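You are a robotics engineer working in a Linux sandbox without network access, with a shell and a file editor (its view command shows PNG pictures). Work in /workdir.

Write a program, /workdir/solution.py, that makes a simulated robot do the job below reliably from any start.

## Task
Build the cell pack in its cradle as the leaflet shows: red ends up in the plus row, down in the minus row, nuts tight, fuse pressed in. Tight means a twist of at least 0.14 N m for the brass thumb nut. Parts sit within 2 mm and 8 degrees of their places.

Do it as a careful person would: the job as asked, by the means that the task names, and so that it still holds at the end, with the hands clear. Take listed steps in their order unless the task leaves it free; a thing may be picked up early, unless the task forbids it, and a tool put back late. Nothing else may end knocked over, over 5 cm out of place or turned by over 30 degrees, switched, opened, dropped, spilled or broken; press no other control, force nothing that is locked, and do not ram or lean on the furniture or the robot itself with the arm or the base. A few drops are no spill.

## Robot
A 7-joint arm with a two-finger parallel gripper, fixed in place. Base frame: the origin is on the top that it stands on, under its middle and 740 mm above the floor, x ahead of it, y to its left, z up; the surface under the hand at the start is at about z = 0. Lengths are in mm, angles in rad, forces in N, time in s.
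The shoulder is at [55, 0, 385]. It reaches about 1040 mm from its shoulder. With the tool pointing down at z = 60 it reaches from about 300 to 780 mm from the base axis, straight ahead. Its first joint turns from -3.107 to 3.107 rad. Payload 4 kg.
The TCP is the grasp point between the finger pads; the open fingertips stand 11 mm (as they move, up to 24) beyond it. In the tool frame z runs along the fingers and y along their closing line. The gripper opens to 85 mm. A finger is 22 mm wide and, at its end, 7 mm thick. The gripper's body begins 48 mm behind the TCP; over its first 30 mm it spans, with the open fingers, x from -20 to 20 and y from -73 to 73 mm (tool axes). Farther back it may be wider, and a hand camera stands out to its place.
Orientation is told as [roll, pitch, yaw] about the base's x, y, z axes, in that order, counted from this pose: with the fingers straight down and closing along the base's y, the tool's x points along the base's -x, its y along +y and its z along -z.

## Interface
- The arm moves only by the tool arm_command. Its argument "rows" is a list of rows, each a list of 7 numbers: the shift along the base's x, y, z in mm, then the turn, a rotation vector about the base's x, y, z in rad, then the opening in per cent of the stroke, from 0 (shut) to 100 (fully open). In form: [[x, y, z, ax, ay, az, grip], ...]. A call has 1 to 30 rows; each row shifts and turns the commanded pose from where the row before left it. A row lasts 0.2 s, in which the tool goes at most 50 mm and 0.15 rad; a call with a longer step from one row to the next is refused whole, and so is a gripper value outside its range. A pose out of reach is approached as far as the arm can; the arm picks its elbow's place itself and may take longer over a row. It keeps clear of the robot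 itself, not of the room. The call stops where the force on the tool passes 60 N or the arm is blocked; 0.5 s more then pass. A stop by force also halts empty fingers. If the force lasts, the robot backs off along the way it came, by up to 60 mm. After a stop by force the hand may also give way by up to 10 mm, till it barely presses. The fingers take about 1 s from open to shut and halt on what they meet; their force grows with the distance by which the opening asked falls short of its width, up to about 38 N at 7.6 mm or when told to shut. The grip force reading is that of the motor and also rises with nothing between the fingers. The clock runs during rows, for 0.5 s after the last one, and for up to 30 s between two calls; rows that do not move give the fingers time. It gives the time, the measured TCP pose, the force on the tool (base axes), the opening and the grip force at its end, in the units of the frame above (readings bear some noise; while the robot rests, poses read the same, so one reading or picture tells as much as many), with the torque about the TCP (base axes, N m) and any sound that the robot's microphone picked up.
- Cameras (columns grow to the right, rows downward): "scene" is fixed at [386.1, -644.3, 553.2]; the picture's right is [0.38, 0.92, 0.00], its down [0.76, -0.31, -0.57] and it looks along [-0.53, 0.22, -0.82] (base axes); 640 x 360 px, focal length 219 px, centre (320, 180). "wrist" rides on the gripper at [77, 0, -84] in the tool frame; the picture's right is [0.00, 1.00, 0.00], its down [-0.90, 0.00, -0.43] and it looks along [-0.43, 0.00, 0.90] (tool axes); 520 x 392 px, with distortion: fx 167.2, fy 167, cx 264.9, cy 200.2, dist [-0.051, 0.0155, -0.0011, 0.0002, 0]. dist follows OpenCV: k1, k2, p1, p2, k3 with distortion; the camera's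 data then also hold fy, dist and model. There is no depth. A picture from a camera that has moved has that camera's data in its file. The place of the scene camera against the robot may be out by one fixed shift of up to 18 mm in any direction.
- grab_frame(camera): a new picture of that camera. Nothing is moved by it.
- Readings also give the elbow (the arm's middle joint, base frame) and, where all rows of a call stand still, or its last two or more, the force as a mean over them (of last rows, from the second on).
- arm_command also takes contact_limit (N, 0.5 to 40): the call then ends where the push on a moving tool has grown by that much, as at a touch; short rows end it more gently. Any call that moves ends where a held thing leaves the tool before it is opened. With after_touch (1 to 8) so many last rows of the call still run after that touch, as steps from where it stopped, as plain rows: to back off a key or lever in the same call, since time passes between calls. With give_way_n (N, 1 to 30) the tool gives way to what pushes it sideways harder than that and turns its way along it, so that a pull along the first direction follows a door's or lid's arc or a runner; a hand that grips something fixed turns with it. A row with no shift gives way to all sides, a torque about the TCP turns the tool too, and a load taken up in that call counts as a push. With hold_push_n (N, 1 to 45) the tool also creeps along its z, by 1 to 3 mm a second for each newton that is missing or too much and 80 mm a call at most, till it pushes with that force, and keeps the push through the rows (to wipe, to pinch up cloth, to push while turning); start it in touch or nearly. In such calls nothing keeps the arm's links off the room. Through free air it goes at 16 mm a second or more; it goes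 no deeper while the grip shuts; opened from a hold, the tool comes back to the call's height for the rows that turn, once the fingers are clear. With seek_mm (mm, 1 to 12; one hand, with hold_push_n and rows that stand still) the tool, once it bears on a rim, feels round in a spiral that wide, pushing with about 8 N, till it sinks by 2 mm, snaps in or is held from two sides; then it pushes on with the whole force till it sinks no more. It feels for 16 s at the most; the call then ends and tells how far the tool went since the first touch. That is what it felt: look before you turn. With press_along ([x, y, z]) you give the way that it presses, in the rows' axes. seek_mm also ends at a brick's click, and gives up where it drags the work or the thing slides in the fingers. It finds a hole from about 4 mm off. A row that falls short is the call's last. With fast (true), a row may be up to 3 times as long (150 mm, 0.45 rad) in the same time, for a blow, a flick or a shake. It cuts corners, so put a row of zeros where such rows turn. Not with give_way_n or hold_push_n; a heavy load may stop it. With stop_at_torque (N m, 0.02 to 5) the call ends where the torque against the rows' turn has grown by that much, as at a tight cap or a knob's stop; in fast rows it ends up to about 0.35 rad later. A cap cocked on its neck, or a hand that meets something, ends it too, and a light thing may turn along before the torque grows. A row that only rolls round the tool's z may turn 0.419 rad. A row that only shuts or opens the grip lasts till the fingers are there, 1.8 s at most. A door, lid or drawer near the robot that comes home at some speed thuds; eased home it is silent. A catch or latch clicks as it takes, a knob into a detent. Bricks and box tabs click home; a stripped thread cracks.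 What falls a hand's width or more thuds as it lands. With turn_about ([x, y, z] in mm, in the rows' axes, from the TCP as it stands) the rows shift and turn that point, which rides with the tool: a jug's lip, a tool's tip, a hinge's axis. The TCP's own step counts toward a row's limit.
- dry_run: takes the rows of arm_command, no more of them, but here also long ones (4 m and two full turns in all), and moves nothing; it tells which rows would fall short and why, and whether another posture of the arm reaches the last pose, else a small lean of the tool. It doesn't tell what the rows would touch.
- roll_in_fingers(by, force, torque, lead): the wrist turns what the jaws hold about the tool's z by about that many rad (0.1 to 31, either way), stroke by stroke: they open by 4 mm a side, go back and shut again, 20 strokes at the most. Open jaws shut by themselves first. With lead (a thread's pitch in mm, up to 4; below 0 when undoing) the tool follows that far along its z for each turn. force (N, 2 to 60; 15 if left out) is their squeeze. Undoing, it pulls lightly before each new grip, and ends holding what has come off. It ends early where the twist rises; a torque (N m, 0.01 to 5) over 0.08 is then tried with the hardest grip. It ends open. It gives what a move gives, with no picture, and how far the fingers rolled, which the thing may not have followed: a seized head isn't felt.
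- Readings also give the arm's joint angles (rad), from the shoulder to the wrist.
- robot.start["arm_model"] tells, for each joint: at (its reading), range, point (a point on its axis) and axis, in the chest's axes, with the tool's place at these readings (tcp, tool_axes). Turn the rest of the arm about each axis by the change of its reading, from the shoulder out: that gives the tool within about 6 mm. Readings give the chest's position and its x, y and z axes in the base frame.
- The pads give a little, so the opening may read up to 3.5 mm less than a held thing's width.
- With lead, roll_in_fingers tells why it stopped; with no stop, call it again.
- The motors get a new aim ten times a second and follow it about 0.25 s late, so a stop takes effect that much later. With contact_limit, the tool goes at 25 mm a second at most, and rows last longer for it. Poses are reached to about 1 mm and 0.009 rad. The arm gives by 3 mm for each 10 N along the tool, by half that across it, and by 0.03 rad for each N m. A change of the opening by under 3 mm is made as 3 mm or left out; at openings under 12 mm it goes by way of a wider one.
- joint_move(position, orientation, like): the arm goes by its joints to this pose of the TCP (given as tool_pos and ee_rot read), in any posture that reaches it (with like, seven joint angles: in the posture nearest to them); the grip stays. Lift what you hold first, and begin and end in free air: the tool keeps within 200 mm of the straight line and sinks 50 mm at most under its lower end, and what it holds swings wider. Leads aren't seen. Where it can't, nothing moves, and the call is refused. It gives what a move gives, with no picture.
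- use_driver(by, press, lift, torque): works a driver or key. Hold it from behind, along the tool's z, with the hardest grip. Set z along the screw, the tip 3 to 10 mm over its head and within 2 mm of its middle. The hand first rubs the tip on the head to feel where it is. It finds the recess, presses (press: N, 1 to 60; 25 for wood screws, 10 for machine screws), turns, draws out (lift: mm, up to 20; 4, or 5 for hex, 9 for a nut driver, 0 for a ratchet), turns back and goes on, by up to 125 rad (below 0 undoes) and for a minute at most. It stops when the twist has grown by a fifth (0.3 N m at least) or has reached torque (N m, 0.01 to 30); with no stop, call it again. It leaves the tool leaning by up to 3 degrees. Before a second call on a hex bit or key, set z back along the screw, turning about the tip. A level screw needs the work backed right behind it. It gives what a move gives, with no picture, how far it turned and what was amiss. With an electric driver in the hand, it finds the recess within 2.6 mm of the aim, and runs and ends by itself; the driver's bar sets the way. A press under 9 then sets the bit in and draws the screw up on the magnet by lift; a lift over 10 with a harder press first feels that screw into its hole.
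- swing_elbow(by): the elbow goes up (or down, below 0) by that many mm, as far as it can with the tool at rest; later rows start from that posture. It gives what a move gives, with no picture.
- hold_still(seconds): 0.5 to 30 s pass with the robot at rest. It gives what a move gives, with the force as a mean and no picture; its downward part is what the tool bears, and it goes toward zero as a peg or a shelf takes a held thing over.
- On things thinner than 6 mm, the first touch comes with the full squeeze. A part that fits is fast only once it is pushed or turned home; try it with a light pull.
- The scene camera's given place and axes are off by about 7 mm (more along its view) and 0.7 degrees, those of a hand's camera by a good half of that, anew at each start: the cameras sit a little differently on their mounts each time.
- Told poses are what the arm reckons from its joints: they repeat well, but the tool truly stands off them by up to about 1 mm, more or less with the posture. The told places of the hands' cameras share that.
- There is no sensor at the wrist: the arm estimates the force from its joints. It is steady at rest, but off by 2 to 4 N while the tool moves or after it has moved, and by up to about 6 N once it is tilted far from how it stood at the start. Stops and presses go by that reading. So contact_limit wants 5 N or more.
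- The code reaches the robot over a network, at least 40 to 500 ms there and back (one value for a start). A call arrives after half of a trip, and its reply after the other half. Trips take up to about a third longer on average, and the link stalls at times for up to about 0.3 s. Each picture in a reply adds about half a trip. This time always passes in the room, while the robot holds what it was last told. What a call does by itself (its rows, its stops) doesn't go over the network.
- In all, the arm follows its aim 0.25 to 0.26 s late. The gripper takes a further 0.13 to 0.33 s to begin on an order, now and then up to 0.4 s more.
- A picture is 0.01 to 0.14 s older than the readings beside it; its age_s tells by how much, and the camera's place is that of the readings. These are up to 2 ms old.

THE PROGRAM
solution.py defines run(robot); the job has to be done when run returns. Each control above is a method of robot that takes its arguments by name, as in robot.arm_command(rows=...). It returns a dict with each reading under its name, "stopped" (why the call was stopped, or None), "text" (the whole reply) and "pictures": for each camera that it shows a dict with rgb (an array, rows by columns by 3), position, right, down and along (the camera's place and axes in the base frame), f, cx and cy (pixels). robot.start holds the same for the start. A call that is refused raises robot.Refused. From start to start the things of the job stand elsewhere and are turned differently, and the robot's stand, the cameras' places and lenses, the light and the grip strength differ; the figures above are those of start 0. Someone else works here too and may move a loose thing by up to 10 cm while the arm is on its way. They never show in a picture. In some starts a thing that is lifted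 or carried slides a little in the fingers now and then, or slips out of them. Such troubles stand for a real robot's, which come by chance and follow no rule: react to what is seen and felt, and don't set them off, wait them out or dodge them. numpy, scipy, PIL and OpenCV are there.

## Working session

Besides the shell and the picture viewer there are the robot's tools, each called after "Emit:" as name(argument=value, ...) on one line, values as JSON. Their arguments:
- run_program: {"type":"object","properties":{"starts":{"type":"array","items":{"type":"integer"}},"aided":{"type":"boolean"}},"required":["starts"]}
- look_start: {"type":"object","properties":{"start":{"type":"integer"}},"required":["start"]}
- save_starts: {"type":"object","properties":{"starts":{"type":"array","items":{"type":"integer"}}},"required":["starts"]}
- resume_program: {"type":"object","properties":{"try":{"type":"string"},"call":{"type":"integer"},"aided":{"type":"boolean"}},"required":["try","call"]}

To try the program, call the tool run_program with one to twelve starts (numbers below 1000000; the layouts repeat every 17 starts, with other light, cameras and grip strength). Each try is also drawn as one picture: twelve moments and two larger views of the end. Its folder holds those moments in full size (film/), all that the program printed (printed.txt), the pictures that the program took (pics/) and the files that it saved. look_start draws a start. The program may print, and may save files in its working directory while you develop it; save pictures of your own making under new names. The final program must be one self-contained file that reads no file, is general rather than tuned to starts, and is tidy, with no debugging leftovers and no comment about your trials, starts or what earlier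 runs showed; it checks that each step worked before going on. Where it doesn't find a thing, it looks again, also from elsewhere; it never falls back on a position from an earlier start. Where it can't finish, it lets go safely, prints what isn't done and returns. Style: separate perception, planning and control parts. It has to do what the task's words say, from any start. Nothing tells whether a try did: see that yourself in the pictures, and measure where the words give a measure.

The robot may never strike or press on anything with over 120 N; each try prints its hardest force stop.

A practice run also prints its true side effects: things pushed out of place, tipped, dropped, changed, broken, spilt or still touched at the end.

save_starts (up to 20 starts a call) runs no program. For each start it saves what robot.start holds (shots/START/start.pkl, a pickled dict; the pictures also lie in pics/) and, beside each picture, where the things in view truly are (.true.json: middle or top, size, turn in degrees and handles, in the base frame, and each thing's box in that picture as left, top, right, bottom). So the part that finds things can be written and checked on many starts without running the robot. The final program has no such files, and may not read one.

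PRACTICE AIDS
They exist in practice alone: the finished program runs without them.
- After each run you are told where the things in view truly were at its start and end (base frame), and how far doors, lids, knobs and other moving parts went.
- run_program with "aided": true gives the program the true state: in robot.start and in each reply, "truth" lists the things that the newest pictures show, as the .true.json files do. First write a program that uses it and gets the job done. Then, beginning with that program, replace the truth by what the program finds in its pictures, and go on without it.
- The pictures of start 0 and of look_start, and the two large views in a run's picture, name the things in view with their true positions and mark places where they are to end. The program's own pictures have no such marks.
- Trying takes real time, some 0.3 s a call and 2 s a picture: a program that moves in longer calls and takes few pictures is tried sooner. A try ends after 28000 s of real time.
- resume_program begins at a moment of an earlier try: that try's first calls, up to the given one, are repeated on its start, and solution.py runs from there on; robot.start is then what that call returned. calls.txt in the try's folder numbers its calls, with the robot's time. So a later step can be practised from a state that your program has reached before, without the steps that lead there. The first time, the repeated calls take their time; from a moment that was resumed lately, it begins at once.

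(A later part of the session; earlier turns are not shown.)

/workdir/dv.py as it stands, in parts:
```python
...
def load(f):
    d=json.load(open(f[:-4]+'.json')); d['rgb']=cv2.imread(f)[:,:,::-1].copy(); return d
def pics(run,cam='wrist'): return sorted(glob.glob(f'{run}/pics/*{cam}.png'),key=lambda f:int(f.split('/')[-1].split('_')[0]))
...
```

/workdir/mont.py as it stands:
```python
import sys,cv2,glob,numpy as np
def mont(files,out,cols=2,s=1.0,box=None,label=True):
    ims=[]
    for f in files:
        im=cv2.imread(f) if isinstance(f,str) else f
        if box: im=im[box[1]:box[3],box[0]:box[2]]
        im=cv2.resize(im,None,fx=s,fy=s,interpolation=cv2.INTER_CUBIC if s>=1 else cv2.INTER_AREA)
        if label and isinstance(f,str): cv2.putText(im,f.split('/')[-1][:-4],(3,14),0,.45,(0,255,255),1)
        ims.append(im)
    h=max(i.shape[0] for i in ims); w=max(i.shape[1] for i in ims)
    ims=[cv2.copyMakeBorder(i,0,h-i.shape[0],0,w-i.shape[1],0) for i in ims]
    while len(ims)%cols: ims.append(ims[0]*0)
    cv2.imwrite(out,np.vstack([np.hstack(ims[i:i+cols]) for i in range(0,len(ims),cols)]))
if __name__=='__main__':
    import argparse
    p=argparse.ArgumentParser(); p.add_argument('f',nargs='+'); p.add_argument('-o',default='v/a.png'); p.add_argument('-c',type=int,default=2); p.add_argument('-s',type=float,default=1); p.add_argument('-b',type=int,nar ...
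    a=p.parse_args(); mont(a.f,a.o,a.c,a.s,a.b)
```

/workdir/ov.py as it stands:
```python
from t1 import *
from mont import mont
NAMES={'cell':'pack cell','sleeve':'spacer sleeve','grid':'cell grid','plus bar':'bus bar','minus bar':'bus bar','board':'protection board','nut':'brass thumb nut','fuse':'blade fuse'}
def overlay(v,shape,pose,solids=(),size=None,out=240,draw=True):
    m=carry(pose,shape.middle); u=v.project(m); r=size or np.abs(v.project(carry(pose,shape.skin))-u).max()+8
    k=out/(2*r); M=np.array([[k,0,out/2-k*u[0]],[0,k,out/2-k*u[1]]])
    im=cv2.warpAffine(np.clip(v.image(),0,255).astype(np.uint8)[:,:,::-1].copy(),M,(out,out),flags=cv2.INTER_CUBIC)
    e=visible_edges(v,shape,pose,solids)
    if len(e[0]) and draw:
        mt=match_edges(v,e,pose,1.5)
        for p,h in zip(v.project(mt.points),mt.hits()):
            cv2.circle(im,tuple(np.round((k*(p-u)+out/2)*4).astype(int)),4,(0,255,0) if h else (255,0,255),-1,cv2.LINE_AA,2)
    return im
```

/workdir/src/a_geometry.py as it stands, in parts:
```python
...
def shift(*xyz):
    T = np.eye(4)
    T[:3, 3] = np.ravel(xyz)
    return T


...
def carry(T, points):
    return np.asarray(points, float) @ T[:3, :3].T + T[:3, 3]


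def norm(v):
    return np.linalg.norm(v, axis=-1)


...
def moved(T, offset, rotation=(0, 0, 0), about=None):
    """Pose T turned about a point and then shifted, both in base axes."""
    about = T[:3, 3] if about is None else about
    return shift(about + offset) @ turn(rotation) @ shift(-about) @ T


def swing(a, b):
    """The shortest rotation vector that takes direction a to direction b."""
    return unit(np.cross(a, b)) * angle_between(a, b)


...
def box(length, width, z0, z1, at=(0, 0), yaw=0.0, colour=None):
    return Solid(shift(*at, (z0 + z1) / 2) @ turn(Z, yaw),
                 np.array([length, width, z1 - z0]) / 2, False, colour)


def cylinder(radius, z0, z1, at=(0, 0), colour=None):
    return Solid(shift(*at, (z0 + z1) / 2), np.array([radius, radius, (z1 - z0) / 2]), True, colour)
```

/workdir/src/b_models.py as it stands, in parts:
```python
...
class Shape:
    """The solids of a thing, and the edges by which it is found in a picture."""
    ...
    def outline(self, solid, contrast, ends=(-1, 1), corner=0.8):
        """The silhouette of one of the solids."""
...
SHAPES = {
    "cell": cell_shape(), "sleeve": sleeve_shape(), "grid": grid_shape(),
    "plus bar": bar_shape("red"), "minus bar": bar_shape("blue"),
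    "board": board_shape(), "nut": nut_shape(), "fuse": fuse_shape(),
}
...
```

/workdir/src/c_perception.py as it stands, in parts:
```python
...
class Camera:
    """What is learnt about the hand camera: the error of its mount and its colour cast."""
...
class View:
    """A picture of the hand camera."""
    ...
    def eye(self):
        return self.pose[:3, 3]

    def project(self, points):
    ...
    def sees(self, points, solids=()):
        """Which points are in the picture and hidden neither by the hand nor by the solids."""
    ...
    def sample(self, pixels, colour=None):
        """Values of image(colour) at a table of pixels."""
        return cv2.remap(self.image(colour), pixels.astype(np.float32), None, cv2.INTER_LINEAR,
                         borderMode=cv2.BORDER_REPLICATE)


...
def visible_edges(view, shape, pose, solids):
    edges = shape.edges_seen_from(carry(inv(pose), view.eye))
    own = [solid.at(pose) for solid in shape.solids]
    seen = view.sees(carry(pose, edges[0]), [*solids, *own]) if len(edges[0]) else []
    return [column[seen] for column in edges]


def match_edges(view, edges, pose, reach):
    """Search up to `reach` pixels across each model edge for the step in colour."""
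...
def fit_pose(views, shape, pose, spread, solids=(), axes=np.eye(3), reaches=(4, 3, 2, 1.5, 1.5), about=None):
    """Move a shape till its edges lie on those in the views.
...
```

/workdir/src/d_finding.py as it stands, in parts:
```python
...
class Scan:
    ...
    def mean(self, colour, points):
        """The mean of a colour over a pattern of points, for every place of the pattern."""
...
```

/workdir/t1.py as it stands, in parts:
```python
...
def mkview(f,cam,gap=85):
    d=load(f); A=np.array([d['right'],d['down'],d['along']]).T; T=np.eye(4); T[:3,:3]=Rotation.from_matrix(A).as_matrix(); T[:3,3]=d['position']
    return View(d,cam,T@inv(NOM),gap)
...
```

Emit:
run_program(starts=[5])

```text
start 5: the program ran to its end; ended at 75 s after 63 calls; force stops 0; side effects: none; picture: runs/011_start5/film.png
truly, at the start (base frame, mm): pack cell middle [269.0, 121.0, 33.0], turned -16.0 degrees; pack cell middle [194.0, 251.0, 43.0], turned 0.0 degrees; pack cell middle [236.0, 209.0, 43.0], turned 0.0 degrees; pack cell middle [82.0, 313.0, 43.0], turned 99.0 degrees; pack cell middle [524.0, 209.0, 43.0], turned 0.0 degrees; pack cell middle [664.0, 286.0, 43.0], turned -68.0 degrees; pack cell middle [499.0, 122.0, 33.0], turned 96.0 degrees; pack cell middle [566.0, 251.0, 43.0], turned 0.0 degrees; spacer sleeve middle [347.0, 137.0, 22.0], turned 99.0 degrees; bus bar middle [160.0, 450.0, 18.0], turned -175.0 degrees; spacer sleeve middle [489.0, 278.0, 32.0], turned -84.0 degrees; bus bar middle [166.0, 339.0, 25.0], turned 67.0 degrees; cell grid middle [400.0, 391.0, 21.0], turned -54.0 degrees; protection board middle [555.0, 385.0, 23.0], turned -5.0 degrees; brass thumb nut middle [401.0, 316.0, 15.0], turned 117.0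 degrees; brass thumb nut middle [521.0, 327.0, 15.0], turned 174.0 degrees
truly, at the end (base frame, mm): pack cell middle [269.0, 121.0, 33.0], turned -16.0 degrees; pack cell middle [194.0, 251.0, 43.0], turned 0.0 degrees; pack cell middle [236.0, 209.0, 43.0], turned 0.0 degrees; pack cell middle [82.0, 313.0, 43.0], turned 99.0 degrees; pack cell middle [524.0, 209.0, 43.0], turned 0.0 degrees; pack cell middle [664.0, 286.0, 43.0], turned -68.0 degrees; pack cell middle [499.0, 122.0, 33.0], turned 96.0 degrees; pack cell middle [566.0, 251.0, 43.0], turned 0.0 degrees; spacer sleeve middle [347.0, 137.0, 22.0], turned 99.0 degrees; bus bar middle [160.0, 450.0, 18.0], turned -175.0 degrees; spacer sleeve middle [489.0, 278.0, 32.0], turned -84.0 degrees; bus bar middle [166.0, 339.0, 25.0], turned 67.0 degrees; cell grid middle [400.0, 391.0, 21.0], turned -54.0 degrees; protection board middle [555.0, 385.0, 23.0], turned -5.0 degrees; brass thumb nut middle [401.0, 316.0, 15.0], turned 117.0 degrees; brass thumb nut middle [521.0, 327.0, 15.0], turned 174.0 degrees
```

```bash
cd /workdir && cat runs/011_start5/log.txt
```

```text
[[ 1.0000e-03 -9.0310e-01 -4.2950e-01  7.6701e+01]
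 [ 1.0000e+00  9.0000e-04  3.0000e-04  4.4660e-01]
 [ 1.0000e-04 -4.2950e-01  9.0310e-01 -8.4600e+01]
 [ 0.0000e+00  0.0000e+00  0.0000e+00  1.0000e+00]]
[[-1.100e-03 -9.031e-01 -4.295e-01  7.690e+01]
 [ 1.000e+00 -1.200e-03 -1.000e-04  8.000e-01]
 [-4.000e-04 -4.295e-01  9.031e-01 -8.460e+01]
 [ 0.000e+00  0.000e+00  0.000e+00  1.000e+00]]
arrive [0.00 0.00 -1.40][0.003 -0.000 -0.006] pic [-0.00 0.73 0.19][0.000 0.002 0.000] [1.230 0.754 0.773 2.128 -0.932 0.642 0.206] [0.1 1.0 0.0]
still [0.10 0.20 -1.30][0.004 -0.000 -0.004] pic [0.01 0.63 0.18][-0.000 0.002 -0.001] [1.230 0.754 0.773 2.128 -0.932 0.642 0.206] [0.2 1.1 0.0]
from [1 0 0] [0.10 0.40 -1.40][0.004 -0.000 -0.004] [1.225 0.752 0.764 2.128 -0.927 0.637 0.199] [1.0 0.7 -1.5]
from [-1 -0 -0] [0.10 -0.20 -1.30][0.003 0.001 -0.006] [1.220 0.749 0.757 2.128 -0.918 0.634 0.194] [0.8 0.0 -0.2]
from [0 1 0] [-0.50 0.50 -1.10][0.002 -0.000 -0.002] [1.230 0.752 0.768 2.128 -0.927 0.639 0.201] [-0.9 0.9 -0.5]
from [-0 -1 -0] [-0.60 0.80 -0.60][0.000 0.000 -0.002] [1.229 0.750 0.763 2.126 -0.916 0.637 0.188] [-0.1 -1.9 0.4]
from [0 0 1] [0.00 0.10 -1.40][-0.000 -0.000 -0.004] [1.220 0.749 0.754 2.124 -0.911 0.632 0.185] [-0.3 0.4 1.1]
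from [-0 -0 -1] [-0.40 0.00 -0.70][0.003 -0.000 -0.002] [1.227 0.750 0.764 2.128 -0.922 0.637 0.197] [-0.9 0.7 -1.2]
from [0 0 1] [-0.70 0.20 -1.20][0.000 0.000 -0.002] [1.223 0.749 0.757 2.126 -0.915 0.634 0.188] [0.1 0.6 0.8]
from [0 0 1] [-0.80 0.80 -1.30][0.002 0.002 -0.002] [1.230 0.754 0.768 2.126 -0.923 0.642 0.195] [-0.3 0.6 0.8]
x [-0.80 0.80 -1.30][0.002 0.002 -0.002] pic [0.27 0.72 0.21][-0.001 0.001 -0.001] [1.230 0.754 0.768 2.126 -0.923 0.642 0.195] [-0.3 0.6 0.8]
down 1 [-0.60 0.70 -1.10][0.002 -0.000 -0.002] [1.229 0.754 0.764 2.126 -0.927 0.637 0.199] [-0.3 0.5 0.0]
down 2 [-0.60 0.60 -1.00][0.002 -0.000 -0.002] [1.227 0.757 0.761 2.128 -0.930 0.634 0.201] [0.4 1.4 0.1]
down 3 [-0.60 0.60 -1.30][0.002 -0.000 -0.004] [1.223 0.759 0.759 2.128 -0.934 0.632 0.204] [-0.3 1.4 0.2]
down 4 [0.30 0.20 -1.10][0.002 -0.000 -0.004] [1.220 0.761 0.756 2.126 -0.935 0.630 0.208] [-0.8 -0.1 0.9]
down 5 [0.30 0.40 -1.10][0.002 -0.000 -0.002] [1.218 0.763 0.752 2.128 -0.939 0.627 0.211] [0.0 0.4 0.6]
down 6 [-0.60 0.60 -1.20][0.002 -0.000 -0.002] [1.218 0.764 0.749 2.129 -0.942 0.623 0.213] [-0.6 0.8 0.3]
down 7 [-0.60 0.50 -1.40][0.002 -0.000 -0.002] [1.215 0.766 0.745 2.129 -0.946 0.621 0.215] [-1.6 0.3 -0.2]
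down 8 [-0.80 0.40 -1.40][0.002 -0.000 -0.002] [1.213 0.768 0.744 2.129 -0.949 0.618 0.218] [-0.7 1.2 -1.5]
down 9 [-0.70 0.40 -0.30][0.002 -0.000 -0.002] [1.213 0.768 0.744 2.129 -0.949 0.618 0.218] [-0.8 1.2 -1.4]
down 10 [-0.40 0.50 -0.30][0.002 -0.000 -0.002] [1.211 0.770 0.740 2.129 -0.953 0.616 0.220] [0.1 0.8 0.2]
down 11 [0.30 0.40 -0.80][0.002 -0.000 -0.002] [1.206 0.773 0.737 2.128 -0.956 0.614 0.223] [-1.0 1.0 0.9]
down 12 [0.10 0.30 -1.00][0.002 -0.000 -0.002] [1.204 0.777 0.733 2.129 -0.960 0.611 0.227] [-0.4 1.1 1.0]
up [-0.10 0.20 -0.70][0.003 -0.000 -0.002] [1.227 0.749 0.763 2.128 -0.920 0.635 0.194] [-0.6 0.9 -1.7]
down5 1 [-0.50 0.30 -1.10][0.002 -0.000 -0.004] [1.216 0.761 0.747 2.128 -0.935 0.623 0.204] [-0.3 0.2 -0.4]
down5 2 [-0.60 0.00 -0.80][0.002 -0.000 -0.002] [1.206 0.770 0.733 2.131 -0.949 0.611 0.218] [1.4 0.6 0.4]
down5 3 [-0.30 0.20 -1.20][0.002 -0.000 -0.004] [1.196 0.780 0.717 2.131 -0.965 0.599 0.230] [-1.1 1.2 0.7]
down5 4 [-0.20 0.20 -0.70][0.002 -0.000 -0.002] [1.187 0.789 0.703 2.131 -0.979 0.586 0.243] [1.2 0.1 0.7]
up [-0.50 0.40 -0.20][0.003 -0.000 -0.002] [1.220 0.744 0.752 2.129 -0.915 0.628 0.188] [0.1 1.3 -2.4]
y 0.25 [-0.50 0.05 -1.00][0.002 -0.000 -0.002] [1.218 0.745 0.750 2.126 -0.909 0.628 0.185] [-1.3 -0.7 0.4]
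y 0.50 [-0.50 -0.20 -1.00][0.002 -0.000 -0.002] [1.218 0.745 0.750 2.126 -0.909 0.628 0.185] [-1.3 -0.6 0.4]
y 0.75 [0.00 0.65 -1.10][0.002 -0.000 -0.002] [1.220 0.747 0.750 2.124 -0.909 0.630 0.182] [-0.9 -1.4 -0.8]
y 1.00 [0.10 0.30 -1.10][0.002 -0.000 -0.002] [1.220 0.747 0.750 2.124 -0.909 0.630 0.182] [-0.9 -1.5 -0.9]
y 1.25 [0.10 0.05 -1.00][0.002 -0.000 -0.002] [1.220 0.747 0.750 2.124 -0.909 0.630 0.182] [-0.9 -1.4 -0.8]
y 1.50 [0.10 -0.10 -1.10][0.002 -0.000 -0.002] [1.220 0.747 0.750 2.124 -0.909 0.630 0.182] [-0.9 -1.4 -0.9]
y 1.75 [0.10 -0.45 -1.00][0.002 -0.000 -0.002] [1.220 0.747 0.750 2.124 -0.909 0.630 0.182] [-1.0 -1.4 -0.9]
y 2.00 [0.30 0.30 -1.20][0.002 -0.000 -0.002] [1.222 0.749 0.750 2.121 -0.908 0.632 0.178] [-0.7 -1.9 -1.1]
x 0.25 [-0.55 0.20 -1.40][0.002 -0.000 -0.002] [1.218 0.747 0.749 2.126 -0.909 0.628 0.185] [0.1 0.4 0.3]
x 0.50 [0.30 -0.20 -1.10][0.002 -0.000 -0.002] [1.215 0.747 0.749 2.124 -0.909 0.628 0.185] [0.6 0.1 0.1]
x 0.75 [0.05 -0.30 -1.30][0.002 -0.000 -0.002] [1.215 0.747 0.749 2.124 -0.909 0.628 0.185] [0.5 0.2 0.0]
x 1.00 [-0.20 -0.20 -1.20][0.002 -0.000 -0.002] [1.215 0.747 0.749 2.124 -0.909 0.628 0.185] [0.5 0.2 0.1]
x 1.25 [-0.45 -0.20 -1.20][0.002 -0.000 -0.002] [1.215 0.747 0.749 2.124 -0.909 0.628 0.185] [0.5 0.2 0.1]
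x 1.50 [-0.70 -0.20 -1.20][0.002 -0.000 -0.002] [1.215 0.747 0.749 2.124 -0.909 0.628 0.185] [0.6 0.2 0.1]
x 1.75 [-0.95 -0.20 -1.20][0.002 -0.000 -0.002] [1.215 0.747 0.749 2.124 -0.909 0.628 0.185] [0.5 0.1 -0.1]
x 2.00 [-0.20 -0.60 -1.30][0.002 -0.000 -0.002] [1.211 0.747 0.749 2.122 -0.908 0.630 0.187] [-0.7 0.7 0.2]
rx [-0.60 0.10 -1.10][0.000 -0.000 -0.002] [1.229 0.752 0.766 2.128 -0.925 0.639 0.199] [-0.4 -0.3 -1.6]
rx [-0.60 0.10 -1.10][-0.002 0.000 -0.002] [1.229 0.752 0.766 2.128 -0.925 0.639 0.199] [-0.4 -0.4 -1.6]
rx [-0.60 0.10 -1.10][-0.004 0.000 -0.002] [1.229 0.752 0.766 2.128 -0.925 0.639 0.199] [-0.4 -0.3 -1.5]
rx [-0.60 0.10 -1.10][-0.006 0.000 -0.002] [1.229 0.752 0.766 2.128 -0.925 0.639 0.199] [-0.4 -0.4 -1.5]
rx [-0.50 0.00 -1.10][0.001 -0.003 -0.002] [1.220 0.747 0.757 2.135 -0.937 0.627 0.215] [0.2 -1.1 -0.7]
rx [-0.60 0.00 -1.10][-0.001 -0.003 -0.002] [1.220 0.747 0.759 2.135 -0.937 0.627 0.215] [0.3 -1.1 -0.6]
rx [-0.60 0.00 -1.20][-0.003 -0.003 -0.002] [1.220 0.747 0.759 2.135 -0.937 0.627 0.215] [0.3 -1.1 -0.6]
rx [-0.60 0.00 -1.20][-0.005 -0.003 -0.002] [1.220 0.747 0.759 2.135 -0.937 0.627 0.215] [0.3 -1.1 -0.5]
hold [-0.60 0.00 -1.20][0.002 -0.000 -0.002] [1.229 0.752 0.766 2.128 -0.925 0.637 0.199] [0.1 -0.8 -1.7]
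hold [-0.60 0.10 -1.20][0.002 -0.000 -0.002] [1.229 0.752 0.766 2.128 -0.925 0.637 0.199] [0.1 -0.9 -1.7]
hold [-0.60 0.10 -1.20][0.002 -0.000 -0.002] [1.229 0.752 0.766 2.128 -0.925 0.637 0.199] [0.1 -0.8 -1.7]
```

```bash
cd /workdir
cat > t2.py <<'E'
from ov import *
import pickle
V,me,g,P=pickle.load(open('runs/010_start5/fuse.pkl','rb'))
cam=Camera(); cam.mount_error=me; cam.gains=g
d=load('runs/010_start5/pics/000_wrist.png'); vs=[]
for raw,told,tool in V:
    dd=dict(d); dd['rgb']=raw; dd['position']=told[:3,3]; dd['right'],dd['down'],dd['along']=told[:3,:3].T
    vs.append(View(dd,cam,tool,85))
ims=[overlay(v,SHAPES['fuse'],P,draw=False,out=300) for v in vs]
rod=Shape(cylinder(2.5,70,96))
fs=pics('runs/010_start5'); al=[mkview(f,cam) for f in fs]
B=shift(380,255,0)
for x in (-58,58):
    top=carry(B,(x,0,90))
    c=[v for v in al[:70] if v.sees(top[None])[0] and norm((v.eye-top)[:2])>0.9*(v.eye-top)[2]]
    c.sort(key=lambda v:norm(v.eye-top))
    ims+=[overlay(v,rod,B@shift(x,0,0),draw=False,out=300) for v in c[:5]]
mont(ims,'v/a.png',5,1)
E
python3 t2.py
```

```text
(no output)
```

View /workdir/v/a.png

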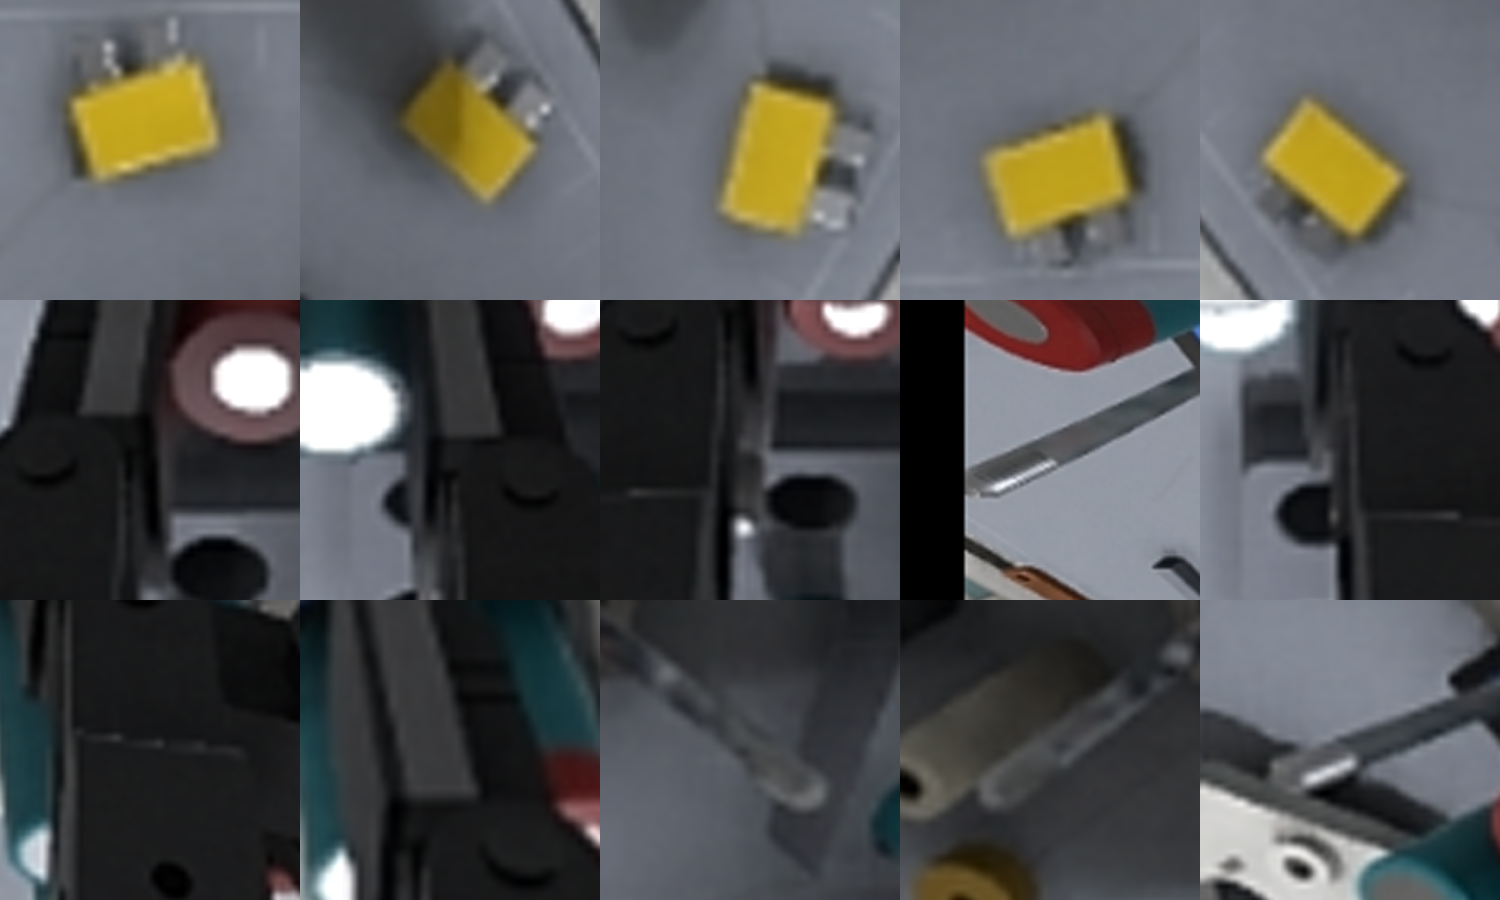

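```bash
cd /workdir && cat > t2.py <<'E'
from ov import *
import pickle
V,me,g,P=pickle.load(open('runs/010_start5/fuse.pkl','rb'))
cam=Camera(); cam.mount_error=me; cam.gains=g
d=load('runs/010_start5/pics/000_wrist.png'); vs=[]
for raw,told,tool in V:
    dd=dict(d); dd['rgb']=raw; dd['position']=told[:3,3]; dd['right'],dd['down'],dd['along']=told[:3,:3].T
    vs.append(View(dd,cam,tool,85))
def mk(p):
    b=box(p[0],p[1],12.75-p[2]/2,12.75+p[2]/2,colour='yellow'); s=Shape(b); s.outline(b,'yellow'); return s
def cost(s,P):
    m=[match_edges(v,visible_edges(v,s,P,[]),P,2) for v in vs]; r=np.concatenate([x.misses for x in m]); return np.mean(np.minimum(r*r,1))
from scipy.optimize import minimize
y=P[:3,1]*np.sign(P[2,1]); P=moved(P,0*Z,swing(y,Z),carry(P,12.75*Z))
def f(p):
    s=mk(p); Q,_=fit_pose(vs,s,P,(2,2,2,.001,.001,.1)); f.Q=Q; return cost(s,Q)
r=minimize(f,[19,5.5,12.5],method='Nelder-Mead',options=dict(initial_simplex=np.array([19,5.5,12.5])+np.vstack([np.zeros(3),np.eye(3)]),xatol=.03,fatol=1e-4)); print(r.x,r.fun); f(r.x); Q=f.Q; print(carry(Q,12.75*Z))
ims=[]
for v in vs:
    pts=np.stack(np.meshgrid(np.arange(-15,15,.1),[0],np.arange(-6,32,.1),indexing='ij'),-1)[:,0]
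    im=np.clip(v.sample(v.project(carry(Q,pts))),0,255).astype(np.uint8)[:,:,::-1].copy()
    for x in range(-15,15,5):
        for z in range(-5,32,5): cv2.drawMarker(im,((z+6)*10,(x+15)*10),(0,0,255),0,5)
    ims.append(im)
ims.append(np.mean(ims,0).astype(np.uint8))
mont(ims,'v/a.png',3,1.3)
E
python3 t2.py
```

```text
[18.55146421  6.03794302 11.2447568 ] 0.03616838293152959
[632.91772645 179.6720715   12.55594345]
```

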